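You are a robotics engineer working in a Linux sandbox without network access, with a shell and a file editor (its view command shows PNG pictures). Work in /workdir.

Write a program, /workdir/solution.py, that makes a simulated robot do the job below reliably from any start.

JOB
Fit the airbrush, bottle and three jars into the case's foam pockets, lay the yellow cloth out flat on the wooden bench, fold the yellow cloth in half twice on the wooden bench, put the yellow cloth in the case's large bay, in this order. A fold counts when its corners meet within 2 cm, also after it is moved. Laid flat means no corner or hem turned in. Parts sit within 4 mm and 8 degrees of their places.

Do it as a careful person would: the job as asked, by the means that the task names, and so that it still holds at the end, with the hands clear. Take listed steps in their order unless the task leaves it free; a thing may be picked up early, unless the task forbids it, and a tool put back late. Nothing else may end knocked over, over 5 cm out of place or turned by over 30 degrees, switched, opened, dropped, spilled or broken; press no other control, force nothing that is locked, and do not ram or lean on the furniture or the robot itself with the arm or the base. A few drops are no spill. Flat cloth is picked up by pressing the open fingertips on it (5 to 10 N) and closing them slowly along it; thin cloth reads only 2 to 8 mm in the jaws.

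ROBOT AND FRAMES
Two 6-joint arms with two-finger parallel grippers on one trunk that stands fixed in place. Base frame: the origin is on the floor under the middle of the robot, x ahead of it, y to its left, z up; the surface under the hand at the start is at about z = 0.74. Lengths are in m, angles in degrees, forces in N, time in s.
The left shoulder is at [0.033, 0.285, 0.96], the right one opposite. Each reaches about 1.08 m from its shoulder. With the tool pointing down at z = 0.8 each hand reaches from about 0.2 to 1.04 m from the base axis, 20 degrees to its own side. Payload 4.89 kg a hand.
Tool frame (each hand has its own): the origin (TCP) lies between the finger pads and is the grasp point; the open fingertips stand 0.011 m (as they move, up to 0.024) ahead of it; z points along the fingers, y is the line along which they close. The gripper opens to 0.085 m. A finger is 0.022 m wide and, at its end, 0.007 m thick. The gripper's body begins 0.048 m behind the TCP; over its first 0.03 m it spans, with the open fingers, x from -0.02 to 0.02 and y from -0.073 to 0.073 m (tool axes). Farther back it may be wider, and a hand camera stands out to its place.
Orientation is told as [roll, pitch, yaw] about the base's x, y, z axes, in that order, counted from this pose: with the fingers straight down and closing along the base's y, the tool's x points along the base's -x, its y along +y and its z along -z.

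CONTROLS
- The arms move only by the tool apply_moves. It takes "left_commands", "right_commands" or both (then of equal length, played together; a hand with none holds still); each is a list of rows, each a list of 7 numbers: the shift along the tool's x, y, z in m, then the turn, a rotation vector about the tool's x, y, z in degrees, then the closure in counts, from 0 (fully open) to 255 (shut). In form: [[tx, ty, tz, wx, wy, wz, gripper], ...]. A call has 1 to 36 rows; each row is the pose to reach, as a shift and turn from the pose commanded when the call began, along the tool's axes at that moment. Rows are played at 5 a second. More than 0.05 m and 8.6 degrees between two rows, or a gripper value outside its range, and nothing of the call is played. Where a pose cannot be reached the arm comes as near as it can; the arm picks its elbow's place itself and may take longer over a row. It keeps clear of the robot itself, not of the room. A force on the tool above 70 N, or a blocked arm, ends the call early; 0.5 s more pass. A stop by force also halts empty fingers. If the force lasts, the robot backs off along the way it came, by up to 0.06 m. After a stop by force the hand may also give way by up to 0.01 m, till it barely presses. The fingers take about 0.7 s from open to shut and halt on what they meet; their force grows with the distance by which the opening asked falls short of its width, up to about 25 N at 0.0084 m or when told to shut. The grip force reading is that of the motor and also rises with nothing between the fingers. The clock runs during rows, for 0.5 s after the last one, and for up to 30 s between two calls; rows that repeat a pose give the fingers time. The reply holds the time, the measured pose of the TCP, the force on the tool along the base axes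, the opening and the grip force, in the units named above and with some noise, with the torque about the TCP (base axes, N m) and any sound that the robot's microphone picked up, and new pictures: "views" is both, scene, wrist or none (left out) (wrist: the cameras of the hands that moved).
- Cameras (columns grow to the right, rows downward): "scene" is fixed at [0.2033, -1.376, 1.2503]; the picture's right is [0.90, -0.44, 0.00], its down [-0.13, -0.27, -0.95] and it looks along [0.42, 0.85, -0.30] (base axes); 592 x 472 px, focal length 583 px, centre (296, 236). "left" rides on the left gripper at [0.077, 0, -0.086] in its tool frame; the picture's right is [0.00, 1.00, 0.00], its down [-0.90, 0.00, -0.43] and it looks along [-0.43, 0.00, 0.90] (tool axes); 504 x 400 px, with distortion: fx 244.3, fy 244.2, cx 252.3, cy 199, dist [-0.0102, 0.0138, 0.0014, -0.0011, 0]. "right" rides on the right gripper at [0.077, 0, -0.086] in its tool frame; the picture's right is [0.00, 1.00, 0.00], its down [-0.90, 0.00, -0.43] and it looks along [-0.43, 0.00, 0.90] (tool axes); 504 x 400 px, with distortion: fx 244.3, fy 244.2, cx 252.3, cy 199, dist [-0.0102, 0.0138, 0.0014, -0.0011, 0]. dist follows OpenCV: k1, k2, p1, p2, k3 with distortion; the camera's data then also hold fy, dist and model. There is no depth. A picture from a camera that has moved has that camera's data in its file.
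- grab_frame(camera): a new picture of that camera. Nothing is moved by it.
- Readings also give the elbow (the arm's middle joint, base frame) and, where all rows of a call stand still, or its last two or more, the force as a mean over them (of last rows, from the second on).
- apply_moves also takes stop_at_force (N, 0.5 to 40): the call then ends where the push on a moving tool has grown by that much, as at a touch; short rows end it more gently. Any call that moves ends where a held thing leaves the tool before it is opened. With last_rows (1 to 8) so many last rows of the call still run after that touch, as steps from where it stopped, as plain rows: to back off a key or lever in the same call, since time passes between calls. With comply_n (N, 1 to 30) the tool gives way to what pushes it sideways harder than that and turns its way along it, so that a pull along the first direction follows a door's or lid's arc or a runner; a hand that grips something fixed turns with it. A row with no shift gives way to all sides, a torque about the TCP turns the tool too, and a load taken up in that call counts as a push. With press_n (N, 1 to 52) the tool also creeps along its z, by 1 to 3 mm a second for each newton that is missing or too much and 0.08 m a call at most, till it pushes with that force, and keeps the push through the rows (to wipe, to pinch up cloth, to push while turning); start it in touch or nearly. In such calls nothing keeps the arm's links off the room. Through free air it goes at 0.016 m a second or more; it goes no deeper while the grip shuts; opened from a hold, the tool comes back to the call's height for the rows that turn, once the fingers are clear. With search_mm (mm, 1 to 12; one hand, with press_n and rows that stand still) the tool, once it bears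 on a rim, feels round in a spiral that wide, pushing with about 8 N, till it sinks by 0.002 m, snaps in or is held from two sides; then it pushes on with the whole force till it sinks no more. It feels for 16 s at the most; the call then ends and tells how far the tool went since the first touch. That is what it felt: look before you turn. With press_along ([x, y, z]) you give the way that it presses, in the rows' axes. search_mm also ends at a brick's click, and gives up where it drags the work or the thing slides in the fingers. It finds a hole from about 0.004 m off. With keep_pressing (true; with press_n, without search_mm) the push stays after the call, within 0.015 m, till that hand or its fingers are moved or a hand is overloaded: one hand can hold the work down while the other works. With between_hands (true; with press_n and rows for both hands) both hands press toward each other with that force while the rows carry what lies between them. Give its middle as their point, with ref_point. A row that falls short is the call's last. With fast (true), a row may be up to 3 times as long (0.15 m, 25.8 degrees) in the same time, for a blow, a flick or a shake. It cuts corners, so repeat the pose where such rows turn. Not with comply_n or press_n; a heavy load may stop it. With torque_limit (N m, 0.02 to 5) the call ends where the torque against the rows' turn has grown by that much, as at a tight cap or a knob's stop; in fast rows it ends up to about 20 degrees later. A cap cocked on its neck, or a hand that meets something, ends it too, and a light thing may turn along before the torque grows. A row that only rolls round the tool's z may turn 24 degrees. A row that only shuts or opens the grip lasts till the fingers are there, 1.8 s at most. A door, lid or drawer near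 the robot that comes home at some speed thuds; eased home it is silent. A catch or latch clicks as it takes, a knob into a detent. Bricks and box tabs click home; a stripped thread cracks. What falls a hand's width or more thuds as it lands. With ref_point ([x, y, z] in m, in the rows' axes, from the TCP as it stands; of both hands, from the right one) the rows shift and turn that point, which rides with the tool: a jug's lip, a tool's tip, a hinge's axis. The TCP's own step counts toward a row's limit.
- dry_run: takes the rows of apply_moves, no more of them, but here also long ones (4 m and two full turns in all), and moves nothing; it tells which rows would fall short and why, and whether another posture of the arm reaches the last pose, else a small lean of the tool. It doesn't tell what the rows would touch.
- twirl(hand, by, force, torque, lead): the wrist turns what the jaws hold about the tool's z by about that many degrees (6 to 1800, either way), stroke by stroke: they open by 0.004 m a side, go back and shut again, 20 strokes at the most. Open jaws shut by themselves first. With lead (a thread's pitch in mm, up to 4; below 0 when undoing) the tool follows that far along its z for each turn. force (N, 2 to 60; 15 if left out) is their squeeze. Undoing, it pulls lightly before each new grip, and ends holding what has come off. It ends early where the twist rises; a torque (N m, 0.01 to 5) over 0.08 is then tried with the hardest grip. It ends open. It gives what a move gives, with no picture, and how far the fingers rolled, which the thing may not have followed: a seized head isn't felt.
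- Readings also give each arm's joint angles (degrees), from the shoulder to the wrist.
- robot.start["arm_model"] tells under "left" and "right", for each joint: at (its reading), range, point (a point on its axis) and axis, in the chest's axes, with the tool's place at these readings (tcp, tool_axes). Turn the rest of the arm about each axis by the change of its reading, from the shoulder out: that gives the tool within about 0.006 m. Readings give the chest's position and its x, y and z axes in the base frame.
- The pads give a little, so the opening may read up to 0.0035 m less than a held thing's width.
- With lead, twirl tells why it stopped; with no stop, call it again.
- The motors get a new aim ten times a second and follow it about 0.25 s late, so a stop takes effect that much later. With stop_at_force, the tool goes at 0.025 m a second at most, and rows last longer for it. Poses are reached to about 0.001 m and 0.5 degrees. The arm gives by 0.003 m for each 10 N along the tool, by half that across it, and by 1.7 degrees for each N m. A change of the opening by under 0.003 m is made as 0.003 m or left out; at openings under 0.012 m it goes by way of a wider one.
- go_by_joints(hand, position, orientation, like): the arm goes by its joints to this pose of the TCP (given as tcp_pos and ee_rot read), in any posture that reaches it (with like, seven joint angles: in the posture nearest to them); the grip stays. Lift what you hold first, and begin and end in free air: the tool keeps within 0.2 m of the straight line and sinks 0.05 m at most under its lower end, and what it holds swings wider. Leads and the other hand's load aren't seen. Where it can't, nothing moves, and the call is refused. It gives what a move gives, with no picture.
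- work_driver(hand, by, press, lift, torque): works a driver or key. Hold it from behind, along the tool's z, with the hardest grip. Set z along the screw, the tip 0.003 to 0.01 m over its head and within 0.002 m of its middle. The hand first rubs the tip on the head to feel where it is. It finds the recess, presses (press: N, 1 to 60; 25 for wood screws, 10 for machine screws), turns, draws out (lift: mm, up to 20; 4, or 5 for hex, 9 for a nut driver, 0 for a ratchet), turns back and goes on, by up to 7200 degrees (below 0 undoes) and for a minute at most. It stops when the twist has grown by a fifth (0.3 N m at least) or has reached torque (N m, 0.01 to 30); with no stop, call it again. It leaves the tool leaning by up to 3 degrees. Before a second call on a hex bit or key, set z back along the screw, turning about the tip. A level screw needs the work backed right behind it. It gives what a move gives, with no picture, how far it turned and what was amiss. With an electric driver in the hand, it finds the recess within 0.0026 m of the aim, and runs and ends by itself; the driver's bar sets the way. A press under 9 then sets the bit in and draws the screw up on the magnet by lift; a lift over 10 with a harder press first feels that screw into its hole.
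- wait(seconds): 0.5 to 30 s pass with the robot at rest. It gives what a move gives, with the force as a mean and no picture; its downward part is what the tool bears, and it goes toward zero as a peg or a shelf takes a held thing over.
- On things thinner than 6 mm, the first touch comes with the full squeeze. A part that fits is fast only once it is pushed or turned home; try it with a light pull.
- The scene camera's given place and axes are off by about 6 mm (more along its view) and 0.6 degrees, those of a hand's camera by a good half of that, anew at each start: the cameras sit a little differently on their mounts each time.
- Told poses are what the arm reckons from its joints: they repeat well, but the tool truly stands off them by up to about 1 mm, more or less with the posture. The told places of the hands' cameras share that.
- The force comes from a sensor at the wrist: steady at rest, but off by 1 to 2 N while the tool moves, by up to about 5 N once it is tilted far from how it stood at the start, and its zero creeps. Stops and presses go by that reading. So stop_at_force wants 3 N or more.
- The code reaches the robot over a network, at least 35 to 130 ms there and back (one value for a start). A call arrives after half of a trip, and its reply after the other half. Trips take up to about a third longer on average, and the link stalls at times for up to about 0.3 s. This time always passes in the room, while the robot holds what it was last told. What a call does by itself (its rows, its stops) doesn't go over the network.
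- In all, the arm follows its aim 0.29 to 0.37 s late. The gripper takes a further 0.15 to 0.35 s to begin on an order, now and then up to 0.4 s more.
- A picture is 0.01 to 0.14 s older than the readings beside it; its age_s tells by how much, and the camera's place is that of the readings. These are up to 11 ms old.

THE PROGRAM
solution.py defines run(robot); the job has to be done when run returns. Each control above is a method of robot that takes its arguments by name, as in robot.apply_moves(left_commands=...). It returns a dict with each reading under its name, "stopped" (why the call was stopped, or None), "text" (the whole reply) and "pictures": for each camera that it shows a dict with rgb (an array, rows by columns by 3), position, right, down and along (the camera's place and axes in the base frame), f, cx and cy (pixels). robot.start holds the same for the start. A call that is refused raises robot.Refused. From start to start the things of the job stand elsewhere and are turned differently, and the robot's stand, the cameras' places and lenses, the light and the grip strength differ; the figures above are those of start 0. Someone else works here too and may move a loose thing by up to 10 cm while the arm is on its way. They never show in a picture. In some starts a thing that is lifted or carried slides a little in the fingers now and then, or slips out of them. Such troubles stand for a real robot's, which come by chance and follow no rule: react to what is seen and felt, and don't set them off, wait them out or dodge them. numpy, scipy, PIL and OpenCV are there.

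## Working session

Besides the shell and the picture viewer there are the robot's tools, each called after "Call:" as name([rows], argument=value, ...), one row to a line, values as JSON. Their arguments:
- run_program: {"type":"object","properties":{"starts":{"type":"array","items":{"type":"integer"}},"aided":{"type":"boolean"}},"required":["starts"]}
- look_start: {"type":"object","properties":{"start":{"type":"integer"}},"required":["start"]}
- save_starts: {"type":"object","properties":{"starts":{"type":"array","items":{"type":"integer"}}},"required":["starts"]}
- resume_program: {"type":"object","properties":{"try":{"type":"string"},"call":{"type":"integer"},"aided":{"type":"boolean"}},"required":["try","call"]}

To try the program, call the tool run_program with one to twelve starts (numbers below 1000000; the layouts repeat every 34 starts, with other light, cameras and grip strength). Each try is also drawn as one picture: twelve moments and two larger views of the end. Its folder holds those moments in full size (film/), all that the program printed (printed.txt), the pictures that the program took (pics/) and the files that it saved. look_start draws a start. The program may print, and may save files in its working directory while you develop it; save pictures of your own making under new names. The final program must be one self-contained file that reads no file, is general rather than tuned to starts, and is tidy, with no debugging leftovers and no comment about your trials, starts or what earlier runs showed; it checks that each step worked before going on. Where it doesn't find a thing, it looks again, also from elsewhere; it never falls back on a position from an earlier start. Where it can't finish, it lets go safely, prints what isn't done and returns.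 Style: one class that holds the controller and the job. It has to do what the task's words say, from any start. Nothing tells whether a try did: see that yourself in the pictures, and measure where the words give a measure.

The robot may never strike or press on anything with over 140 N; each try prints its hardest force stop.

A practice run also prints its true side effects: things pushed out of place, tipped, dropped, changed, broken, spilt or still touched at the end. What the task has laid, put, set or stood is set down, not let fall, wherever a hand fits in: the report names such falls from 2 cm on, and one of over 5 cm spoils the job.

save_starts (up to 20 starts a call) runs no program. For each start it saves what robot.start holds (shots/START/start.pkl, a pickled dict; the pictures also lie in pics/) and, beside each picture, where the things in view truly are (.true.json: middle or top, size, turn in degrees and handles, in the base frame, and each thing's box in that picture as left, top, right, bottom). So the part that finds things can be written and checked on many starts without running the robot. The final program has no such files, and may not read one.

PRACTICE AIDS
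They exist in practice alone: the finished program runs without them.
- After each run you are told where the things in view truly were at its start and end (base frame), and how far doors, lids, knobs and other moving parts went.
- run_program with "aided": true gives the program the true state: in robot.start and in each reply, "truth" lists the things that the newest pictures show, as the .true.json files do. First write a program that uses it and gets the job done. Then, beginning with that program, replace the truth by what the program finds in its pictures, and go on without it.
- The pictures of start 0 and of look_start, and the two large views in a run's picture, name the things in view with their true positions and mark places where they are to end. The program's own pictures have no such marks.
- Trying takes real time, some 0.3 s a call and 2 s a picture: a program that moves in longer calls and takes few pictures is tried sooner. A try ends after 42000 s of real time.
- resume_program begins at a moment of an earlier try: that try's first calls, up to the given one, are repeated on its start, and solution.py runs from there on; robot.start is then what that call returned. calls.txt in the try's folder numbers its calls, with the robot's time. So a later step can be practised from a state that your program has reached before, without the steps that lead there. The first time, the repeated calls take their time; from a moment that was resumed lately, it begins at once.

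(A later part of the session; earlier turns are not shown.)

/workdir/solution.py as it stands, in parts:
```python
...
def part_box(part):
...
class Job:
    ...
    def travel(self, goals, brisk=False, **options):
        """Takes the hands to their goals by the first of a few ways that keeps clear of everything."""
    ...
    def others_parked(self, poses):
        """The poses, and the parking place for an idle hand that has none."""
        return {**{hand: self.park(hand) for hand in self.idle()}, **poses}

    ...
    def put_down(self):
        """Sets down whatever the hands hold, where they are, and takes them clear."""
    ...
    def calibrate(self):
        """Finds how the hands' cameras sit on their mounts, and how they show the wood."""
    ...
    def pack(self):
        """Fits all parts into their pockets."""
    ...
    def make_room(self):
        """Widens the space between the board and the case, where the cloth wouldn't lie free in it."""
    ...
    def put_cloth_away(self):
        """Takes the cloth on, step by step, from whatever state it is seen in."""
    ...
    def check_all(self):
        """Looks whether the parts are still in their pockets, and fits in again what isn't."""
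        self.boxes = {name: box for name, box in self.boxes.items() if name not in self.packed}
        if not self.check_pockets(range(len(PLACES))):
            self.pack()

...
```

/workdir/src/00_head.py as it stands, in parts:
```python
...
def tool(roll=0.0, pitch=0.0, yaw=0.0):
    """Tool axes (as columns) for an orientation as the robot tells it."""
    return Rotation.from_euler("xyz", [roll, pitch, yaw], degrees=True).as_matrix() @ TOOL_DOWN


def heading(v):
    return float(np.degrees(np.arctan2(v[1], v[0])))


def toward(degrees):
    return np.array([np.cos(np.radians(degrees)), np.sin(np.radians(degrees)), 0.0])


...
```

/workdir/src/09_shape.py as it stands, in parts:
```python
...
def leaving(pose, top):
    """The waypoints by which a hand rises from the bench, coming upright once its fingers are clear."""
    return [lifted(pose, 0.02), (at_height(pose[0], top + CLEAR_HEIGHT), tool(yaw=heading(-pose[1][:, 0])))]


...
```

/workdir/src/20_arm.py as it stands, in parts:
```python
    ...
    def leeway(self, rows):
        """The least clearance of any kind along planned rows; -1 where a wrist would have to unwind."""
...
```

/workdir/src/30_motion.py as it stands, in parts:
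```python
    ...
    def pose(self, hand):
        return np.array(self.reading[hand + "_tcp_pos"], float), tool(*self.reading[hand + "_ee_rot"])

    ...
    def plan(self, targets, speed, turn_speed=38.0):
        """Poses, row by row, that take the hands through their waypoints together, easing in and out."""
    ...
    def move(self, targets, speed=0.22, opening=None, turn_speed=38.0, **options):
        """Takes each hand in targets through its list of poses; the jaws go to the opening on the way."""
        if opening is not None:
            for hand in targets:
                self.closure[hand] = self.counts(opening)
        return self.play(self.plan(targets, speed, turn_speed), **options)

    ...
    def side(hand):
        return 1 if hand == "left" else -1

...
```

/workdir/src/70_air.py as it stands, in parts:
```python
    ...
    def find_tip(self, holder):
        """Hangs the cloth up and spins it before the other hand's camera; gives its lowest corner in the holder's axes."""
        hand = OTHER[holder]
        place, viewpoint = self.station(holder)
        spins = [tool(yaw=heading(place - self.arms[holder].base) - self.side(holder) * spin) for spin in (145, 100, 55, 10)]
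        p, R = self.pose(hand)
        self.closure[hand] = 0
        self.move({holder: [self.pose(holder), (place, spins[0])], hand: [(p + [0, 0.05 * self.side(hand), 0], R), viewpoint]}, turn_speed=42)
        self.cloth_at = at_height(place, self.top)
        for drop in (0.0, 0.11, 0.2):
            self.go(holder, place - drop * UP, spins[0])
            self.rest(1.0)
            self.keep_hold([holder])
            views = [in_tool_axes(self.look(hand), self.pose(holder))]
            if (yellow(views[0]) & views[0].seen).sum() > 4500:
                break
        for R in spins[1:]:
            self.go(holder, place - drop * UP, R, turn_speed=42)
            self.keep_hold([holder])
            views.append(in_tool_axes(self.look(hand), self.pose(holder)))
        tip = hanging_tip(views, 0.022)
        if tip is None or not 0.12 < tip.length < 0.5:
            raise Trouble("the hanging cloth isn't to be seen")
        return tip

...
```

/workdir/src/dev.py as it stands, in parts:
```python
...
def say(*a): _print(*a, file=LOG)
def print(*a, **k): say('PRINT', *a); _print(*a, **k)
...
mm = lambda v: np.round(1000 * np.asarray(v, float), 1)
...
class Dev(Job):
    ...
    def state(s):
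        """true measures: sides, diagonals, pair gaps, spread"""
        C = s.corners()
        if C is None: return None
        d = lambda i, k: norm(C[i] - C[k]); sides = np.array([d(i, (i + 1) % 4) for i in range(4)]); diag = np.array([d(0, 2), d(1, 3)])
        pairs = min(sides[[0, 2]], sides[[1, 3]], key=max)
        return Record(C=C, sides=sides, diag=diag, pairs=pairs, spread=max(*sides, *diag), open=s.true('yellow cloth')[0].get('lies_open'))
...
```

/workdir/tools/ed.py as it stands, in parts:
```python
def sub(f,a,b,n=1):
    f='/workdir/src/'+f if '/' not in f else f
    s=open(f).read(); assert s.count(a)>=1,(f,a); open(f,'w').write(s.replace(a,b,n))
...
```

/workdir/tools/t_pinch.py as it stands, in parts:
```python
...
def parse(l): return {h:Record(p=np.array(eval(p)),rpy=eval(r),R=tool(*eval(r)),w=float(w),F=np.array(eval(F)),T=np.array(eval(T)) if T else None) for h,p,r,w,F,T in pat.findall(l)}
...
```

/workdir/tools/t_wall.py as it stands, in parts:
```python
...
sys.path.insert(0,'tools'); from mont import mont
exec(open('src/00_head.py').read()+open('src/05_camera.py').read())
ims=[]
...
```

```bash
cd /workdir && cat > /tmp/e1.py <<'EOF'
exec(open('/workdir/tools/ed.py').read())
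sub('70_air.py','''        self.move({holder: [self.pose(holder), (place, spins[0])], hand: [(p + [0, 0.05 * self.side(hand), 0], R), viewpoint]}, turn_speed=42)
''','''        ways = [{holder: [self.pose(holder), (place, spins[0])], hand: [(p + [0, 0.05 * self.side(hand), 0], R), *via, viewpoint]}
                for via in ([], [(viewpoint[0], upright(viewpoint[1]))])]
        self.move(max(ways, key=lambda way: self.leeway(self.plan(way, 0.22)) > 0), turn_speed=42)
''')
sub('09_shape.py','tool(yaw=heading(-pose[1][:, 0])))]','upright(pose[1]))]')
sub('00_head.py','def toward(degrees)','''def upright(R):
    return tool(yaw=heading(-R[:, 0]))


def toward(degrees)''')
EOF
python3 /tmp/e1.py; python3 tools/build.py; (timeout 100 python3 tools/dry2.py 2 22 > /tmp/o1 & timeout 100 python3 tools/dry2.py 8 > /tmp/o2; wait); cat /tmp/o1 /tmp/o2 | cut -c1-330; grep -E "^(TRUE seen|NEAT)" runs/014_start47/dev.txt | cut -c1-150 | tail -32; grep -h "^TRUE seen" runs/0*/dev.txt | awk '{print $4}' | sort | uniq -c
```

```text
2 243 cpu 13 Pb | open2:0/0 63 | spre2:-180/-52 26 | tug1/95 | free 22 | fold2:-90/0 15 | turn 0 | stow ('l', 4, -180) []
22 227 cpu 13 open2:-10/-10 57 | spre2:170/-52L 21 | tug1/95 | free 19 | fold2:-90/10 10 | turn 0 | stow ('r', -9, -180) []
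8 341 cpu 18 Pb | Pc | open2:-10/-10 58 | spre2:-180/-42 -9 | tug1/56 | free -18 | tug0 | spre2:-20/-20 10 | tug0 | spre2:170/10L -5 | tug1/95 | free 1 | fold2:-90/10 8 | turn 0 | stow ('l', 11, 0) [('move/take_tip/find_diagonal', 0.001), ('move/rise/come', -1.0)]
TRUE seen open 0.21 sides [115. 178.  77. 126.] diag [ 92. 235.] z [ 1. 14. 35.  1.]
NEAT 0 0 seen False true False 
TRUE seen open 0.54 sides [278. 320. 312. 238.] diag [ 84. 392.] z [4. 4. 2. 1.]
TRUE seen open 0.66 sides [273. 317. 247. 133.] diag [264. 385.] z [2. 1. 4. 1.]
NEAT 0 1 seen False true False 
TRUE seen open 0.64 sides [260. 317. 297.  68.] diag [272. 327.] z [3. 1. 1. 9.]
NEAT 0 2 seen False true False 
TRUE seen open 0.49 sides [274. 329. 231. 310.] diag [ 96. 403.] z [1. 1. 1. 0.]
TRUE seen open 0.85 sides [276. 333. 284. 327.] diag [426. 440.] z [1. 6. 3. 7.]
NEAT 0 3 seen False true False 
TRUE seen open 1.0 sides [336. 331. 310. 318.] diag [467. 448.] z [1. 5. 3. 1.]
NEAT 0 4 seen False true False 
TRUE seen open 1.0 sides [336. 332. 313. 317.] diag [467. 450.] z [1. 5. 3. 1.]
NEAT 0 5 seen False true False 
TRUE seen open 0.91 sides [334. 333. 312. 256.] diag [432. 439.] z [3. 3. 3. 1.]
NEAT 0 6 seen False true False 
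TRUE seen open 0.88 sides [333. 330. 235. 310.] diag [429. 419.] z [1. 2. 8. 1.]
NEAT 0 7 seen False true False 
TRUE seen open 0.95 sides [334. 332. 270. 327.] diag [449. 443.] z [1. 2. 1. 1.]
NEAT 0 8 seen False true False 
TRUE seen open 0.91 sides [332. 335. 311. 259.] diag [433. 438.] z [1. 2. 3. 1.]
NEAT 0 9 seen False true False 
TRUE seen open 1.0 sides [334. 334. 313. 317.] diag [472. 445.] z [1. 2. 3. 1.]
NEAT 0 10 seen True true False forced
TRUE seen open 0.52 sides [  6. 336.  21. 321.] diag [341. 317.] z [2. 1. 1. 3.]
NEAT 1 10 seen True true True 
      1 0.12
      1 0.14
      1 0.16
      3 0.17
      6 0.19
      6 0.2
      6 0.21
      4 0.22
      3 0.23
      3 0.24
      4 0.25
      6 0.26
      6 0.27
      2 0.28
      2 0.29
      1 0.31
      1 0.38
      2 0.41
      3 0.43
      3 0.45
      3 0.46
      5 0.47
      7 0.48
      8 0.49
      5 0.5
      5 0.51
      4 0.52
      5 0.53
      3 0.54
      4 0.55
      2 0.56
      3 0.58
      3 0.64
      2 0.66
      1 0.7
      1 0.71
      1 0.72
      1 0.73
      3 0.75
      1 0.76
      2 0.77
      2 0.78
      3 0.79
      6 0.8
      2 0.81
      4 0.82
      7 0.83
      4 0.84
      4 0.85
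      2 0.86
      3 0.87
      2 0.88
      5 0.89
      1 0.9
      6 0.91
      4 0.92
      2 0.93
      2 0.94
      1 0.95
      1 0.96
      3 0.97
      3 0.98
      2 0.99
      8 1.0
```

```bash
cd /workdir && grep -E "^(TRUE|NEAT|TUG|DRAG|PINCH|SHAPE|SMOOTH)" runs/014_start47/dev.txt | awk '/NEAT 0 2 /{f=1} f' | cut -c1-170 | head -60
```

```text
NEAT 0 2 seen False true False 
PINCH bite True [('l', [848.0, 38.0], 34)] l c1 [-18.  15.  39.] w=4.5
DRAG open_out ['left', 'right'] end [0.772  0.1375] out 0 swing 0 lean 0 gap 0.052
SHAPE 104 area 0.49 sure 0.89 size [308.5 193.6] ex 48.8 lack 69.8 blunt [96.6 50.7  8.6  2.1] tips [(99, 6), (64, 23), (92, 3)]
TRUE seen open 0.49 sides [274. 329. 231. 310.] diag [ 96. 403.] z [1. 1. 1. 0.]
PINCH spread True [('l', [606.0, 184.0], 35)] l c0 [17. -2. 42.] w=2.6
DRAG spread ['left', 'right'] end [0.5345 0.1625] out -180 swing -43 lean 22 gap 0.058
TRUE dragged open 0.79 sides [285. 333. 207. 312.] diag [418. 389.] z [27.  5.  3. 30.]
SMOOTH outer_only False
SHAPE 108 area 0.87 sure 1.00 size [329.9 290.3] ex 12.4 lack 21.1 blunt [15.   4.2  7.5  4.3] tips [(77, 6), (98, 5), (86, 4), (72, 14)]
TRUE seen open 0.85 sides [276. 333. 284. 327.] diag [426. 440.] z [1. 6. 3. 7.]
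NEAT 0 3 seen False true False 
TUG True way -2 led -180 fault 2 by 100
SHAPE 109 area 1.02 sure 1.00 size [335.3 332.9] ex 4.0 lack 9.5 blunt [ 2.   2.5 13.7  8.1] tips [(101, 9), (97, 3), (82, 6), (91, 3)]
TRUE seen open 1.0 sides [336. 331. 310. 318.] diag [467. 448.] z [1. 5. 3. 1.]
NEAT 0 4 seen False true False 
TUG True way -177 led -180 fault 8 by 100
SHAPE 110 area 1.02 sure 1.00 size [335.  333.3] ex 3.2 lack 8.9 blunt [ 1.5  2.8 12.8  7.7] tips [(103, 12), (96, 4), (87, 4), (90, 4)]
TRUE seen open 1.0 sides [336. 332. 313. 317.] diag [467. 450.] z [1. 5. 3. 1.]
NEAT 0 5 seen False true False 
PINCH spread True [('l', [717.0, 284.0], 88), ('r', [415.0, 280.0], 93)] l c1 [-16.   9.  40.] w=2.6 | r c0 [17.  5. 42.] w=2.6
DRAG spread ['left', 'right'] end [0.547  0.1625] out -180 swing 89 lean 22 gap 0.058
TRUE dragged open 0.87 sides [333. 283. 309. 268.] diag [432. 414.] z [29. 30.  3.  1.]
SMOOTH outer_only True
SHAPE 115 area 0.93 sure 1.00 size [333.2 306.5] ex 25.8 lack 26.0 blunt [ 6.8 31.9 11.5  6. ] tips [(84, 9), (107, 6), (95, 5), (87, 3)]
TRUE seen open 0.91 sides [334. 333. 312. 256.] diag [432. 439.] z [3. 3. 3. 1.]
NEAT 0 6 seen False true False 
TUG False way 81 led -180 fault 2 by 0
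PINCH spread True [('l', [769.0, 238.0], 77), ('r', [480.0, 288.0], 89)] l c2 [-15.  15.  21.] w=2.6 | r c1 [19. 10. 40.] w=2.6
DRAG spread ['left', 'right'] end [0.547  0.1625] out -180 swing 99 lean 22 gap 0.058
TRUE dragged open 0.85 sides [291. 327. 258. 322.] diag [432. 418.] z [ 1. 31. 46.  1.]
SMOOTH outer_only False
SHAPE 119 area 0.90 sure 1.00 size [298.6 333.3] ex 25.6 lack 25.6 blunt [23.  31.5  5.7  3.1] tips [(99, 3), (87, 3), (121, 8), (95, 4)]
TRUE seen open 0.88 sides [333. 330. 235. 310.] diag [429. 419.] z [1. 2. 8. 1.]
NEAT 0 7 seen False true False 
TUG True way -75 led -180 fault 5 by 60
SHAPE 121 area 0.97 sure 1.00 size [316.2 338.5] ex 11.5 lack 17.3 blunt [11.2 21.8  4.6  2.9] tips [(97, 4), (90, 3), (105, 5), (101, 7)]
TRUE seen open 0.95 sides [334. 332. 270. 327.] diag [449. 443.] z [1. 2. 1. 1.]
NEAT 0 8 seen False true False 
TUG False way -169 led -180 fault 14 by 0
PINCH spread True [('l', [789.0, 60.0], 109), ('r', [509.0, -21.0], 101)] l c0 [-17.  -4.  42.] w=2.6 | r c1 [21. -9. 38.] w=2.6
DRAG spread ['left', 'right'] end [0.797 0.15 ] out 0 swing 74 lean 0 gap 0.066
TRUE dragged open 0.86 sides [331. 289. 309. 272.] diag [435. 415.] z [27. 33.  2.  1.]
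SMOOTH outer_only True
SHAPE 125 area 0.92 sure 1.00 size [331.8 305.4] ex 26.9 lack 23.9 blunt [ 9.5  3.9  8.9 29.1] tips [(93, 4), (91, 3), (90, 7), (104, 2)]
TRUE seen open 0.91 sides [332. 335. 311. 259.] diag [433. 438.] z [1. 2. 3. 1.]
NEAT 0 9 seen False true False 
TUG True way -98 led 0 fault 2 by 100
SHAPE 126 area 1.02 sure 1.00 size [336.7 331.3] ex 3.5 lack 10.9 blunt [15.3  4.5  6.4  0.5] tips [(92, 5), (94, 5), (89, 4), (110, 7)]
TRUE seen open 1.0 sides [334. 334. 313. 317.] diag [472. 445.] z [1. 2. 3. 1.]
NEAT 0 10 seen True true False forced
PINCH fold True [('l', [873.0, 60.0], 81), ('r', [589.0, 100.0], 81)] l c0 [-25. 147.  44.] w=2.6 | r c3 [ 11. 126.  46.] w=2.6
DRAG fold ['left', 'right'] end [0.647 0.05 ] out -90 swing 9 lean 0 gap 0.085
TRUE hanging open 0.1 sides [  5. 334.  25. 323.] diag [339. 318.] z [17. 18. 23. 40.]
TRUE dragged open 0.5 sides [  7. 336.  22. 321.] diag [340. 317.] z [2. 1. 1. 3.]
SHAPE 130 area 0.52 sure 1.00 size [339.  167.1] ex 3.0 lack 11.4 blunt [ 3.3 13.2  2.2  1.3] tips [(91, 2), (82, 6), (93, 5), (105, 7)]
TRUE seen open 0.52 sides [  6. 336.  21. 321.] diag [341. 317.] z [2. 1. 1. 3.]
NEAT 1 10 seen True true True 
```

```bash
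cd /workdir && cat > exp/c8.py <<'EOF'
import traceback
_neat = neat
def neat(shape, folds, slack):
    seen, t = _neat(shape, folds, slack), JOB.state()
    good = bool(t) and [np.abs(t.sides - .33).max() < .009 and np.abs(t.diag - .4667).max() < .016, t.pairs.max() < .02, t.spread < .025][folds]
    say('NEAT', folds, round(slack, 2), 'seen', seen, 'true', good)
    return seen
def experiment(j):
    global JOB; JOB = j; j.limit = 7500
    j.calibrate()
    try: j.pack()
    except Trouble as t:
        print('pack failed', t); j.put_down()
        for k, part in enumerate(j.parts): j.boxes[f'part{k}'] = part_box(part)
    print('packed', round(j.reading['clock']), round(time.time() - j.t0))
    for k in range(3):
        try:
            if k == 0: j.make_room()
            j.put_cloth_away(); break
        except (SystemError, Trouble): raise
        except Exception: say(traceback.format_exc()); print('bug'); j.put_down()
    t = j.state(); print('stowed', round(j.reading['clock']), round(time.time() - j.t0), t and mm(t.spread))
    try: j.check_all()
    except Trouble as t: print('check', t)
    j.put_down(); j.travel(j.others_parked({}), brisk=True)
EOF
python3 tools/build.py exp/c8.py 2>&1 | tail -3; cat tools/build.py | head -20; python3 -m pyflakes solution.py 2>&1 | grep -v "imported but\|redefinition" | head; tail -5 solution.py
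```

```text
    if len(sys.argv)>1: s+=open('/workdir/src/dev.py').read()+open(f'/workdir/exp/{sys.argv[1]}.py').read()
                                                              ~~~~^^^^^^^^^^^^^^^^^^^^^^^^^^^^^^^^^^
FileNotFoundError: [Errno 2] No such file or directory: '/workdir/exp/exp/c8.py.py'
"""build.py [experiment]: joins src into solution.py"""
import glob,sys
def source(): return ''.join(open(f).read() for f in sorted(glob.glob('/workdir/src/[0-9]*.py')))
if __name__=='__main__':
    s=source()
    if len(sys.argv)>1: s+=open('/workdir/src/dev.py').read()+open(f'/workdir/exp/{sys.argv[1]}.py').read()
    else: s+='\ndef run(robot):\n    Job(robot).run()\n'
    compile(s,'solution.py','exec'); open('/workdir/solution.py','w').write(s)
python3.13: No module named pyflakes
        self.travel(self.others_parked({}), brisk=True)


def run(robot):
    Job(robot).run()
```

```bash
cd /workdir && python3 tools/build.py c8 && cat > tools/names.py <<'EOF'
"""Undefined globals, unknown self attributes, and unused definitions in solution.py."""
import ast,symtable,builtins,re
src=open('/workdir/solution.py').read(); top=symtable.symtable(src,'s','exec')
known={s.get_name() for s in top.get_symbols() if s.is_assigned() or s.is_imported() or s.is_namespace()}|set(dir(builtins))|{'JOB'}
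def walk(t):
    for s in t.get_symbols():
        if s.is_global() and s.is_referenced() and s.get_name() not in known: print('undefined',s.get_name(),'in',t.get_name())
    for c in t.get_children(): walk(c)
walk(top); tree=ast.parse(src)
attrs={n.name for n in ast.walk(tree) if isinstance(n,ast.FunctionDef)}|{n.attr for n in ast.walk(tree) if isinstance(n,ast.Attribute) and isinstance(n.ctx,ast.Store)}
for n in ast.walk(tree):
    if isinstance(n,ast.Attribute) and isinstance(n.value,ast.Name) and n.value.id in('self','s','j') and n.attr not in attrs: print('no attribute',n.attr,n.lineno)
for name in {n.name for n in ast.walk(tree) if isinstance(n,ast.FunctionDef)}|{k for k in known if k.isupper()}:
    if len(re.findall(r'\b'+name+r'\b',src))==1 and name[0]!='_': print('unused',name)
print(len(src.splitlines()),'lines, longest',max(map(len,src.splitlines())))
EOF
python3 tools/names.py; (ROT=10 T=25 timeout 200 python3 tools/dry2.py 1 5 7 10 > /tmp/o1 & AGAIN=1 T=25 timeout 200 python3 tools/dry2.py 1 5 7 16 > /tmp/o2; wait); cat /tmp/o1 /tmp/o2 | cut -c1-250
```

```text
2443 lines, longest 362
1 262 cpu 14 Pb | Pc | open2:150/-30 47 | spre2:0/82 13 | tug1/98 | free 19 | fold2:-90/-10 20 | turn 0 | stow ('l', 5, 0) [('move/take_tip/find_diagonal', -0.004)]
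5 256 cpu 13 Pb | Pc | open2:-180/0 42 | spre2:-20/32 6 | tug1/96 | free 5 | fold2:-90/10 13 | turn -180 | stow ('r', 25, 0) []
  !! TimeoutError('too long') ['flatten', 'lay_again', '<genexpr>', 'spread', 'pinch', 'touch_down']
7 506 cpu 24 Pb | open2:-180/0L 42 | spre2:-10/42 3 | tug0 | spre2:170/-10L 5 | tug0 | spre2:0/0 18 | tug0 | spre2:170/-20L 5 | tug0 | spre2:0/0 18 | tug0 | spre2:170/-20L 5 | tug0 | spre2:0/0 18 | tug0 | spre2:170/-20L 5 | tug0 | spre2:0/0 18 | tug0
10 241 cpu 12 Pb | open2:0/0 40 | spre2:-180/-52L 1 | tug1/60 | free 8 | fold2:-90/-10 14 | turn -180 | stow ('r', -12, 0) [('move/rise/come', -1.0)]
1 298 cpu 15 Pb | Pc | open2:150/-30 47 | spre2:0/82 13 | spre2:0/0 13 | tug1/95 | free 6 | fold2:-90/0 20 | turn 0 | stow ('l', 5, 0) [('move/take_tip/find_diagonal', -0.004)]
5 293 cpu 15 Pb | Pc | open2:-180/0 42 | spre2:-20/32 6 | spre2:0/20 15 | tug1/75 | free 7 | fold2:-90/0 13 | turn -180 | stow ('r', 25, 0) []
7 280 cpu 14 Pb | open2:-180/0L 42 | spre2:-10/42 3 | spre2:0/10 18 | tug1/75 | free 20 | fold2:-90/0 12 | turn -180 | stow ('r', -5, 0) []
16 277 cpu 14 Pb | open2:0/0 40 | spre2:-180/-52L 3 | spre2:170/-10L 8 | tug1/75 | free 5 | fold2:90/-80 15 | turn -180 | stow ('r', -3, 0) [('move/rise/come', -1.0)]
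```

Call:
run_program(starts=[39,41,42,21,44,50,36,35,56,47,43,48], aided=true)

```text
start 39: the program ran to its end; ended at 1218 s after 637 calls; force stops 0; side effects: none; picture: runs/025_start39/film.png
truly, at the start (base frame, m): airbrush case middle [0.651, -0.158, 0.755], turned -155.0 degrees; airbrush middle [0.623, 0.487, 0.755], turned -106.0 degrees; mixing jar middle [0.73, 0.52, 0.771], turned -71.0 degrees; mixing jar middle [0.778, 0.377, 0.771], turned -39.0 degrees; mixing jar middle [0.779, 0.495, 0.771], turned -106.0 degrees; cleaner bottle middle [0.681, 0.399, 0.79], turned 8.0 degrees; yellow cloth middle [0.69, 0.136, 0.768], its own corners [[0.652, 0.119, 0.744], [0.746, 0.044, 0.741], [0.685, 0.218, 0.761], [0.664, 0.264, 0.741]], 20% lying open; wooden bench top [0.845, 0.145, 0.74], turned -90.0 degrees; case's large bay top [0.679, -0.218, 0.744], turned -155.0 degrees; airbrush board middle [0.686, 0.469, 0.744], turned -106.0 degrees; teal club t-shirt middle [0.947, 0.532, 0.784], its own corners (two of the hem, then the upper outer ends) [[0.853, 0.524, 0.743], [0.958, 0.551, 0.742], [0.866, 0.404, 0.752], [0.878, 0.592, 0.741]], the middle of its top edge [1.057, 0.501, 0.744], 12% lying open
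truly, at the end (base frame, m): airbrush case middle [0.665, -0.187, 0.755], turned -155.0 degrees; airbrush middle [0.614, -0.07, 0.759], turned -154.0 degrees; mixing jar middle [0.615, -0.137, 0.775], turned 120.0 degrees; mixing jar middle [0.665, -0.113, 0.775], turned 167.0 degrees; mixing jar middle [0.716, -0.089, 0.775], turned 84.0 degrees; cleaner bottle middle [0.56, -0.161, 0.794], turned -161.0 degrees; yellow cloth middle [0.735, 0.155, 0.747], its own corners [[0.942, 0.211, 0.741], [0.652, 0.37, 0.741], [0.588, 0.097, 0.748], [0.804, -0.027, 0.758]], 81% lying open; wooden bench top [0.845, 0.145, 0.74], turned -90.0 degrees; case's large bay top [0.693, -0.247, 0.744], turned -155.0 degrees
packed 315 690
ERR SystemError('real time is up')

start 41: the program ran to its end; ended at 1271 s after 668 calls; force stops 1, the hardest at 73 N; side effects: polish cloth is still touched; picture: runs/025_start41/film.png
truly, at the start (base frame, m): airbrush case middle [0.685, -0.194, 0.755], turned 175.0 degrees; airbrush middle [0.579, 0.435, 0.755], turned -90.0 degrees; mixing jar middle [0.686, 0.524, 0.771], turned -161.0 degrees; mixing jar middle [0.524, 0.287, 0.756], turned 0.0 degrees; mixing jar middle [0.659, 0.375, 0.771], turned -23.0 degrees; cleaner bottle middle [0.834, 0.342, 0.76], turned 84.0 degrees; yellow cloth middle [0.641, 0.171, 0.768], its own corners [[0.631, 0.152, 0.741], [0.712, 0.068, 0.746], [0.605, 0.219, 0.756], [0.607, 0.294, 0.741]], 19% lying open; wooden bench top [0.845, 0.095, 0.74], turned -90.0 degrees; case's large bay top [0.679, -0.26, 0.744], turned 175.0 degrees; airbrush board middle [0.645, 0.435, 0.744], turned -90.0 degrees
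truly, at the end (base frame, m): airbrush case middle [0.685, -0.194, 0.755], turned 175.0 degrees; airbrush middle [0.702, -0.065, 0.759], turned 175.0 degrees; mixing jar middle [0.667, -0.127, 0.775], turned -1.0 degrees; mixing jar middle [0.779, -0.136, 0.775], turned -2.0 degrees; mixing jar middle [0.723, -0.132, 0.775], turned 138.0 degrees; cleaner bottle middle [0.608, -0.118, 0.794], turned -26.0 degrees; yellow cloth middle [0.569, 0.232, 0.748], its own corners [[0.504, 0.454, 0.741], [0.653, 0.239, 0.741], [0.512, 0.013, 0.766], [0.685, 0.233, 0.743]], 49% lying open; wooden bench top [0.845, 0.095, 0.74], turned -90.0 degrees; case's large bay top [0.679, -0.26, 0.744], turned 175.0 degrees; airbrush board middle [0.645, 0.475, 0.744], turned -90.0 degrees; teal club t-shirt middle [0.947, 0.482, 0.784], its own corners (two of the hem, then the upper outer ends) [[0.853, 0.474, 0.743], [0.958, 0.501, 0.742], [0.866, 0.352, 0.749], [0.878, 0.542, 0.741]], the middle of its top edge [1.057, 0.451, 0.744], 12% lying open
packed 445 916
ERR SystemError('real time is up')

start 42: the program ran to its end; ended at 1588 s after 928 calls; force stops 0; side effects: polish cloth is still touched; picture: runs/025_start42/film.png
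truly, at the start (base frame, m): airbrush case middle [0.465, -0.162, 0.755], turned 11.0 degrees; airbrush middle [0.329, 0.317, 0.753], turned -41.0 degrees; mixing jar middle [0.533, 0.529, 0.756], turned 179.0 degrees; mixing jar middle [0.442, 0.455, 0.771], turned -5.0 degrees; mixing jar middle [0.541, 0.237, 0.756], turned -176.0 degrees; cleaner bottle middle [0.56, 0.375, 0.79], turned 152.0 degrees; yellow cloth middle [0.478, 0.113, 0.765], its own corners [[0.434, 0.112, 0.741], [0.518, 0.043, 0.753], [0.49, 0.21, 0.772], [0.464, 0.224, 0.741]], 17% lying open; wooden bench top [0.645, 0.045, 0.74], turned -90.0 degrees; case's large bay top [0.453, -0.097, 0.744], turned 11.0 degrees; teal club t-shirt middle [0.747, 0.432, 0.784], its own corners (two of the hem, then the upper outer ends) [[0.653, 0.424, 0.743], [0.758, 0.452, 0.742], [0.666, 0.304, 0.752], [0.678, 0.492, 0.741]], the middle of its top edge [0.857, 0.401, 0.744], 12% lying open; airbrush board middle [0.452, 0.379, 0.744], turned -87.0 degrees
truly, at the end (base frame, m): airbrush case middle [0.448, -0.202, 0.755], turned 21.0 degrees; airbrush middle [0.491, -0.323, 0.759], turned 21.0 degrees; mixing jar middle [0.442, -0.274, 0.775], turned 163.0 degrees; mixing jar middle [0.493, -0.256, 0.775], turned -13.0 degrees; mixing jar middle [0.532, 0.284, 0.756], turned 80.0 degrees; cleaner bottle middle [0.55, -0.235, 0.794], turned 158.0 degrees; yellow cloth middle [0.724, 0.114, 0.752], its own corners [[0.777, -0.082, 0.769], [0.522, 0.024, 0.741], [0.644, 0.321, 0.767], [0.88, 0.225, 0.753]], 85% lying open; wooden bench top [0.645, 0.045, 0.74], turned -90.0 degrees; case's large bay top [0.425, -0.14, 0.744], turned 21.0 degrees; teal club t-shirt middle [0.741, 0.431, 0.782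], its own corners (two of the hem, then the upper outer ends) [[0.651, 0.424, 0.743], [0.758, 0.449, 0.742], [0.626, 0.312, 0.751], [0.678, 0.492, 0.741]], the middle of its top edge [0.858, 0.396, 0.744], 12% lying open
trying again: the airbrush was lost on the way
trying again: the jar was lost on the way
trying again: the jaws missed the jar
trying again: the jar was lost on the way
pack failed not every part is in its pocket
packed 1020 2477
ERR SystemError('real time is up')

start 21: the program ran to its end; ended at 1125 s after 611 calls; force stops 0; side effects: polish cloth is still touched; picture: runs/025_start21/film.png
truly, at the start (base frame, m): airbrush case middle [0.48, -0.062, 0.755], turned 10.0 degrees; airbrush middle [0.378, 0.511, 0.755], turned -95.0 degrees; mixing jar middle [0.442, 0.447, 0.771], turned 93.0 degrees; mixing jar middle [0.473, 0.576, 0.771], turned -50.0 degrees; mixing jar middle [0.278, 0.552, 0.756], turned -94.0 degrees; cleaner bottle middle [0.538, 0.484, 0.79], turned -85.0 degrees; yellow cloth middle [0.478, 0.236, 0.766], its own corners [[0.47, 0.229, 0.741], [0.544, 0.125, 0.749], [0.548, 0.322, 0.745], [0.457, 0.362, 0.741]], 23% lying open; wooden bench top [0.645, 0.145, 0.74], turned -90.0 degrees; case's large bay top [0.468, 0.003, 0.744], turned 10.0 degrees; airbrush board middle [0.444, 0.505, 0.744], turned -95.0 degrees; teal club t-shirt middle [0.747, 0.533, 0.784], its own corners (two of the hem, then the upper outer ends) [[0.653, 0.525, 0.743], [0.757, 0.552, 0.742], [0.666, 0.404, 0.752], [0.678, 0.592, 0.741]], the middle of its top edge [0.857, 0.501, 0.744], 12% lying open
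truly, at the end (base frame, m): airbrush case middle [0.486, -0.096, 0.755], turned 11.0 degrees; airbrush middle [0.506, -0.222, 0.759], turned 11.0 degrees; mixing jar middle [0.467, -0.166, 0.775], turned 73.0 degrees; mixing jar middle [0.522, -0.156, 0.775], turned -83.0 degrees; mixing jar middle [0.412, -0.176, 0.775], turned -90.0 degrees; cleaner bottle middle [0.582, -0.146, 0.794], turned -105.0 degrees; yellow cloth middle [0.925, 0.148, 0.916], its own corners [[0.865, 0.001, 1.024], [0.86, 0.034, 0.765], [0.98, 0.303, 0.758], [0.978, 0.3, 1.025]], 14% lying open; wooden bench top [0.645, 0.145, 0.74], turned -90.0 degrees; case's large bay top [0.474, -0.031, 0.744], turned 11.0 degrees; teal club t-shirt middle [0.747, 0.532, 0.783], its own corners (two of the hem, then the upper outer ends) [[0.653, 0.525, 0.743], [0.757, 0.552, 0.742], [0.689, 0.377, 0.744], [0.678, 0.592, 0.741]], the middle of its top edge [0.857, 0.501, 0.744], 12% lying open
packed 389 820
ERR SystemError('real time is up')

start 44: the program ran to its end; ended at 1581 s after 848 calls; force stops 0; side effects: polish cloth is still touched; picture: runs/025_start44/film.png
truly, at the start (base frame, m): airbrush case middle [0.676, -0.232, 0.755], turned 168.0 degrees; airbrush middle [0.527, 0.422, 0.755], turned -91.0 degrees; mixing jar middle [0.758, 0.381, 0.756], turned 86.0 degrees; mixing jar middle [0.6, 0.34, 0.771], turned -140.0 degrees; mixing jar middle [0.675, 0.566, 0.756], turned 3.0 degrees; cleaner bottle middle [0.653, 0.44, 0.79], turned 174.0 degrees; yellow cloth middle [0.758, 0.124, 0.766], its own corners [[0.728, 0.136, 0.741], [0.798, 0.035, 0.745], [0.764, 0.217, 0.77], [0.727, 0.242, 0.741]], 17% lying open; wooden bench top [0.845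, 0.095, 0.74], turned -90.0 degrees; case's large bay top [0.662, -0.296, 0.744], turned 168.0 degrees; airbrush board middle [0.592, 0.42, 0.744], turned -91.0 degrees
truly, at the end (base frame, m): airbrush case middle [0.673, -0.231, 0.755], turned 168.0 degrees; airbrush middle [0.705, -0.105, 0.759], turned 168.0 degrees; mixing jar middle [0.772, -0.186, 0.775], turned 111.0 degrees; mixing jar middle [0.663, -0.162, 0.775], turned 119.0 degrees; mixing jar middle [0.717, -0.174, 0.775], turned 179.0 degrees; cleaner bottle middle [0.605, -0.148, 0.794], turned -32.0 degrees; yellow cloth middle [0.642, 0.151, 0.743], its own corners [[0.788, 0.279, 0.749], [0.746, -0.038, 0.755], [0.479, 0.026, 0.741], [0.565, 0.346, 0.741]], 80% lying open; wooden bench top [0.845, 0.095, 0.74], turned -90.0 degrees; case's large bay top [0.66, -0.296, 0.744], turned 168.0 degrees; airbrush board middle [0.591, 0.459, 0.744], turned -90.0 degrees; teal club t-shirt middle [0.947, 0.483, 0.784], its own corners (two of the hem, then the upper outer ends) [[0.853, 0.475, 0.743], [0.957, 0.502, 0.742], [0.866, 0.354, 0.752], [0.878, 0.542, 0.741]], the middle of its top edge [1.057, 0.451, 0.744], 12% lying open
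trying again: the jaws missed the jar
trying again: the jar was lost on the way
trying again: the jar was lost on the way
packed 860 1826
ERR SystemError('real time is up')

start 50: the program ran to its end; ended at 1449 s after 709 calls; force stops 0; side effects: polish cloth is still touched; picture: runs/025_start50/film.png
truly, at the start (base frame, m): airbrush case middle [0.602, -0.236, 0.755], turned 177.0 degrees; airbrush middle [0.569, 0.385, 0.755], turned -89.0 degrees; mixing jar middle [0.632, 0.474, 0.771], turned 79.0 degrees; mixing jar middle [0.528, 0.534, 0.756], turned -3.0 degrees; mixing jar middle [0.801, 0.385, 0.756], turned -92.0 degrees; cleaner bottle middle [0.749, 0.331, 0.79], turned -88.0 degrees; yellow cloth middle [0.71, 0.031, 0.764], its own corners [[0.684, 0.049, 0.741], [0.747, -0.045, 0.75], [0.77, 0.105, 0.779], [0.711, 0.147, 0.741]], 21% lying open; wooden bench top [0.845, 0.045, 0.74], turned -90.0 degrees; case's large bay top [0.598, -0.302, 0.744], turned 177.0 degrees; airbrush board middle [0.634, 0.387, 0.744], turned -89.0 degrees; teal club t-shirt middle [0.947, 0.432, 0.784], its own corners (two of the hem, then the upper outer ends) [[0.853, 0.424, 0.743], [0.958, 0.451, 0.742], [0.866, 0.304, 0.752], [0.878, 0.492, 0.741]], the middle of its top edge [1.057, 0.401, 0.744], 12% lying open
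truly, at the end (base frame, m): airbrush case middle [0.605, -0.235, 0.755], turned 176.0 degrees; airbrush middle [0.618, -0.106, 0.759], turned 176.0 degrees; mixing jar middle [0.586, -0.168, 0.775], turned -119.0 degrees; mixing jar middle [0.698, -0.176, 0.775], turned -134.0 degrees; mixing jar middle [0.642, -0.171, 0.775], turned -68.0 degrees; cleaner bottle middle [0.527, -0.161, 0.794], turned 88.0 degrees; yellow cloth middle [0.931, 0.064, 0.921], its own corners [[0.95, 0.229, 0.762], [0.954, 0.225, 1.026], [0.904, -0.077, 1.024], [0.898, -0.073, 0.757]], 8% lying open; wooden bench top [0.845, 0.045, 0.74], turned -90.0 degrees; case's large bay top [0.6, -0.301, 0.744], turned 176.0 degrees; teal club t-shirt middle [0.947, 0.432, 0.784], its own corners (two of the hem, then the upper outer ends) [[0.853, 0.424, 0.743], [0.958, 0.451, 0.742], [0.866, 0.304, 0.752], [0.878, 0.492, 0.741]], the middle of its top edge [1.057, 0.401, 0.744], 12% lying open
packed 526 1092
trying again: the cloth has slipped out of the jaws
ERR SystemError('real time is up')

start 36: the program ran to its end; ended at 1462 s after 795 calls; force stops 0; side effects: polish cloth is still touched; picture: runs/025_start36/film.png
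truly, at the start (base frame, m): airbrush case middle [0.455, -0.26, 0.755], turned -176.0 degrees; airbrush middle [0.329, 0.294, 0.755], turned 11.0 degrees; mixing jar middle [0.481, 0.526, 0.756], turned -178.0 degrees; mixing jar middle [0.561, 0.483, 0.771], turned -72.0 degrees; mixing jar middle [0.614, 0.397, 0.756], turned -93.0 degrees; cleaner bottle middle [0.544, 0.228, 0.759], turned 1.0 degrees; yellow cloth middle [0.531, 0.077, 0.765], its own corners [[0.521, 0.06, 0.745], [0.605, -0.02, 0.743], [0.513, 0.168, 0.761], [0.513, 0.194, 0.741]], 20% lying open; wooden bench top [0.645, 0.045, 0.74], turned -90.0 degrees; case's large bay top [0.46, -0.325, 0.744], turned -176.0 degrees; teal club t-shirt middle [0.747, 0.432, 0.784], its own corners (two of the hem, then the upper outer ends) [[0.653, 0.424, 0.743], [0.758, 0.452, 0.742], [0.666, 0.304, 0.752], [0.678, 0.492, 0.741]], the middle of its top edge [0.857, 0.401, 0.744], 12% lying open; airbrush board middle [0.445, 0.385, 0.744], turned -90.0 degrees
truly, at the end (base frame, m): airbrush case middle [0.455, -0.261, 0.755], turned -176.0 degrees; airbrush middle [0.448, -0.132, 0.759], turned -176.0 degrees; mixing jar middle [0.425, -0.197, 0.775], turned 45.0 degrees; mixing jar middle [0.481, -0.194, 0.775], turned 127.0 degrees; mixing jar middle [0.537, -0.19, 0.775], turned -126.0 degrees; cleaner bottle middle [0.365, -0.2, 0.794], turned -167.0 degrees; yellow cloth middle [0.429, 0.08, 1.134], its own corners [[0.425, 0.104, 1.217], [0.406, 0.127, 1.255], [0.4, 0.15, 1.002], [0.412, 0.126, 0.959]], 11% lying open; wooden bench top [0.645, 0.045, 0.74], turned -90.0 degrees; case's large bay top [0.459, -0.327, 0.744], turned -176.0 degrees
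trying again: the jar was lost on the way
packed 646 1318
ERR SystemError('real time is up')

start 35: the program ran to its end; ended at 1419 s after 761 calls; force stops 0; side effects: polish cloth is still touched; picture: runs/025_start35/film.png
truly, at the start (base frame, m): airbrush case middle [0.598, -0.149, 0.755], turned 5.0 degrees; airbrush middle [0.443, 0.42, 0.755], turned -79.0 degrees; mixing jar middle [0.46, 0.577, 0.756], turned 11.0 degrees; mixing jar middle [0.559, 0.584, 0.756], turned -167.0 degrees; mixing jar middle [0.579, 0.497, 0.771], turned -79.0 degrees; cleaner bottle middle [0.531, 0.353, 0.79], turned 48.0 degrees; yellow cloth middle [0.624, 0.199, 0.766], its own corners [[0.605, 0.173, 0.745], [0.681, 0.086, 0.742], [0.578, 0.276, 0.772], [0.572, 0.309, 0.741]], 20% lying open; wooden bench top [0.745, 0.095, 0.74], turned -90.0 degrees; case's large bay top [0.592, -0.084, 0.744], turned 5.0 degrees; teal club t-shirt middle [0.847, 0.482, 0.784], its own corners (two of the hem, then the upper outer ends) [[0.753, 0.474, 0.743], [0.858, 0.502, 0.742], [0.766, 0.354, 0.752], [0.778, 0.542, 0.741]], the middle of its top edge [0.957, 0.451, 0.744], 12% lying open; airbrush board middle [0.507, 0.432, 0.744], turned -79.0 degrees
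truly, at the end (base frame, m): airbrush case middle [0.601, -0.184, 0.755], turned 5.0 degrees; airbrush middle [0.609, -0.312, 0.759], turned 5.0 degrees; mixing jar middle [0.52, -0.256, 0.775], turned -72.0 degrees; mixing jar middle [0.575, -0.252, 0.775], turned -89.0 degrees; mixing jar middle [0.631, -0.247, 0.775], turned -104.0 degrees; cleaner bottle middle [0.69, -0.243, 0.794], turned -7.0 degrees; yellow cloth middle [0.625, 0.248, 0.748], its own corners [[0.642, 0.474, 0.745], [0.456, 0.205, 0.743], [0.728, 0.051, 0.759], [0.524, 0.246, 0.742]], 50% lying open; wooden bench top [0.745, 0.095, 0.74], turned -90.0 degrees; case's large bay top [0.595, -0.118, 0.744], turned 5.0 degrees; airbrush board middle [0.498, 0.469, 0.744], turned -78.0 degrees; teal club t-shirt middle [0.847, 0.482, 0.784], its own corners (two of the hem, then the upper outer ends) [[0.753, 0.474, 0.743], [0.858, 0.502, 0.742], [0.766, 0.353, 0.752], [0.778, 0.542, 0.741]], the middle of its top edge [0.957, 0.451, 0.744], 12% lying open
trying again: the jar was lost on the way
packed 593 1154
ERR SystemError('real time is up')

start 56: the program ran to its end; ended at 1462 s after 785 calls; force stops 0; side effects: polish cloth is still touched; picture: runs/025_start56/film.png
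truly, at the start (base frame, m): airbrush case middle [0.531, -0.233, 0.755], turned 171.0 degrees; airbrush middle [0.412, 0.528, 0.754], turned -117.0 degrees; mixing jar middle [0.514, 0.579, 0.756], turned -175.0 degrees; mixing jar middle [0.582, 0.449, 0.771], turned -174.0 degrees; mixing jar middle [0.338, 0.339, 0.756], turned 100.0 degrees; cleaner bottle middle [0.664, 0.3, 0.76], turned -137.0 degrees; yellow cloth middle [0.593, 0.112, 0.769], its own corners [[0.56, 0.115, 0.741], [0.64, 0.022, 0.743], [0.621, 0.187, 0.78], [0.557, 0.238, 0.741]], 19% lying open; wooden bench top [0.695, 0.095, 0.74], turned -90.0 degrees; case's large bay top [0.521, -0.298, 0.744], turned 171.0 degrees; airbrush board middle [0.492, 0.433, 0.744], turned -82.0 degrees; teal club t-shirt middle [0.797, 0.482, 0.784], its own corners (two of the hem, then the upper outer ends) [[0.703, 0.474, 0.743], [0.808, 0.502, 0.742], [0.716, 0.354, 0.752], [0.728, 0.542, 0.741]], the middle of its top edge [0.907, 0.451, 0.744], 12% lying open
truly, at the end (base frame, m): airbrush case middle [0.531, -0.233, 0.755], turned 171.0 degrees; airbrush middle [0.555, -0.106, 0.759], turned 171.0 degrees; mixing jar middle [0.572, -0.174, 0.775], turned 139.0 degrees; mixing jar middle [0.517, -0.165, 0.775], turned -18.0 degrees; mixing jar middle [0.629, -0.183, 0.775], turned 32.0 degrees; cleaner bottle middle [0.459, -0.153, 0.794], turned 38.0 degrees; yellow cloth middle [0.607, 0.115, 1.073], its own corners [[0.587, 0.175, 0.868], [0.556, 0.093, 1.034], [0.566, 0.048, 1.229], [0.594, 0.102, 0.98]], 10% lying open; wooden bench top [0.695, 0.095, 0.74], turned -90.0 degrees; case's large bay top [0.521, -0.298, 0.744], turned 171.0 degrees
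packed 687 1431
ERR SystemError('real time is up')

start 47: the program ran to its end; ended at 1509 s after 783 calls; force stops 0; side effects: polish cloth is still touched; picture: runs/025_start47/film.png
truly, at the start (base frame, m): airbrush case middle [0.608, -0.224, 0.755], turned -106.0 degrees; airbrush middle [0.529, 0.485, 0.755], turned -90.0 degrees; mixing jar middle [0.52, 0.635, 0.756], turned -6.0 degrees; mixing jar middle [0.649, 0.344, 0.756], turned -179.0 degrees; mixing jar middle [0.711, 0.535, 0.771], turned -114.0 degrees; cleaner bottle middle [0.784, 0.434, 0.759], turned 92.0 degrees; yellow cloth middle [0.619, 0.151, 0.768], its own corners [[0.603, 0.14, 0.741], [0.655, 0.038, 0.754], [0.646, 0.214, 0.775], [0.6, 0.266, 0.741]], 21% lying open; wooden bench top [0.795, 0.145, 0.74], turned -90.0 degrees; case's large bay top [0.672, -0.243, 0.744], turned -106.0 degrees; airbrush board middle [0.595, 0.485, 0.744], turned -90.0 degrees
truly, at the end (base frame, m): airbrush case middle [0.61, -0.223, 0.755], turned -107.0 degrees; airbrush middle [0.487, -0.182, 0.759], turned -107.0 degrees; mixing jar middle [0.573, -0.121, 0.775], turned -36.0 degrees; mixing jar middle [0.557, -0.173, 0.775], turned 126.0 degrees; mixing jar middle [0.54, -0.227, 0.775], turned 99.0 degrees; cleaner bottle middle [0.521, -0.283, 0.794], turned -96.0 degrees; yellow cloth middle [0.532, 0.101, 1.076], its own corners [[0.54, 0.052, 1.24], [0.561, 0.051, 1.025], [0.547, 0.12, 0.865], [0.537, 0.089, 0.989]], 11% lying open; wooden bench top [0.795, 0.145, 0.74], turned -90.0 degrees; case's large bay top [0.673, -0.243, 0.744], turned -107.0 degrees; airbrush board middle [0.595, 0.485, 0.744], turned -90.0 degrees
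packed 601 1190
ERR SystemError('real time is up')

start 43: the program ran to its end; ended at 1087 s after 582 calls; force stops 0; side effects: polish cloth is still touched; picture: runs/025_start43/film.png
truly, at the start (base frame, m): airbrush case middle [0.574, -0.137, 0.755], turned -1.0 degrees; airbrush middle [0.381, 0.43, 0.755], turned -87.0 degrees; mixing jar middle [0.507, 0.469, 0.771], turned -154.0 degrees; mixing jar middle [0.457, 0.39, 0.771], turned -71.0 degrees; mixing jar middle [0.521, 0.581, 0.756], turned 1.0 degrees; cleaner bottle middle [0.472, 0.259, 0.759], turned 6.0 degrees; yellow cloth middle [0.611, 0.127, 0.768], its own corners [[0.58, 0.138, 0.741], [0.65, 0.06, 0.744], [0.701, 0.159, 0.741], [0.593, 0.254, 0.741]], 19% lying open; wooden bench top [0.695, 0.095, 0.74], turned -90.0 degrees; case's large bay top [0.575, -0.071, 0.744], turned -1.0 degrees; airbrush board middle [0.446, 0.434, 0.744], turned -87.0 degrees; teal club t-shirt middle [0.797, 0.482, 0.784], its own corners (two of the hem, then the upper outer ends) [[0.703, 0.474, 0.743], [0.808, 0.502, 0.742], [0.716, 0.354, 0.752], [0.728, 0.542, 0.741]], the middle of its top edge [0.907, 0.451, 0.744], 12% lying open
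truly, at the end (base frame, m): airbrush case middle [0.577, -0.17, 0.755], turned -2.0 degrees; airbrush middle [0.568, -0.299, 0.759], turned -2.0 degrees; mixing jar middle [0.599, -0.236, 0.775], turned 175.0 degrees; mixing jar middle [0.543, -0.235, 0.775], turned -87.0 degrees; mixing jar middle [0.488, -0.233, 0.775], turned 97.0 degrees; cleaner bottle middle [0.658, -0.241, 0.794], turned -170.0 degrees; yellow cloth middle [0.736, 0.172, 0.744], its own corners [[0.534, 0.069, 0.743], [0.79, -0.019, 0.741], [0.902, 0.29, 0.741], [0.658, 0.38, 0.741]], 82% lying open; wooden bench top [0.695, 0.095, 0.74], turned -90.0 degrees; case's large bay top [0.579, -0.104, 0.744], turned -2.0 degrees; teal club t-shirt middle [0.798, 0.481, 0.783], its own corners (two of the hem, then the upper outer ends) [[0.703, 0.474, 0.743], [0.808, 0.502, 0.742], [0.753, 0.319, 0.741], [0.728, 0.542, 0.741]], the middle of its top edge [0.907, 0.451, 0.744], 12% lying open
packed 451 963
ERR SystemError('real time is up')

start 48: the program ran to its end; ended at 1383 s after 739 calls; force stops 0; side effects: polish cloth is still touched; picture: runs/025_start48/film.png
truly, at the start (base frame, m): airbrush case middle [0.566, -0.315, 0.755], turned -161.0 degrees; airbrush middle [0.422, 0.318, 0.754], turned -34.0 degrees; mixing jar middle [0.581, 0.361, 0.771], turned -29.0 degrees; mixing jar middle [0.559, 0.23, 0.771], turned 147.0 degrees; mixing jar middle [0.647, 0.455, 0.756], turned -179.0 degrees; cleaner bottle middle [0.736, 0.34, 0.76], turned 91.0 degrees; yellow cloth middle [0.544, -0.05, 0.763], its own corners [[0.528, -0.049, 0.743], [0.602, -0.098, 0.751], [0.53, 0.028, 0.775], [0.496, 0.054, 0.741]], 19% lying open; wooden bench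 top [0.745, -0.005, 0.74], turned -90.0 degrees; case's large bay top [0.588, -0.377, 0.744], turned -161.0 degrees; airbrush board middle [0.548, 0.319, 0.744], turned -93.0 degrees
truly, at the end (base frame, m): airbrush case middle [0.562, -0.317, 0.755], turned -161.0 degrees; airbrush middle [0.525, -0.193, 0.759], turned -159.0 degrees; mixing jar middle [0.571, -0.243, 0.775], turned 155.0 degrees; mixing jar middle [0.517, -0.262, 0.775], turned -59.0 degrees; mixing jar middle [0.622, -0.225, 0.775], turned 0.0 degrees; cleaner bottle middle [0.459, -0.28, 0.794], turned -44.0 degrees; yellow cloth middle [0.551, 0.048, 1.014], its own corners [[0.577, 0.022, 1.14], [0.597, 0.047, 0.825], [0.576, 0.027, 0.891], [0.584, 0.014, 1.156]], 9% lying open; wooden bench top [0.745, -0.005, 0.74], turned -90.0 degrees; case's large bay top [0.584, -0.379, 0.744], turned -161.0 degrees; airbrush board middle [0.55, 0.355, 0.744], turned -93.0 degrees
packed 548 1118
ERR SystemError('real time is up')
```

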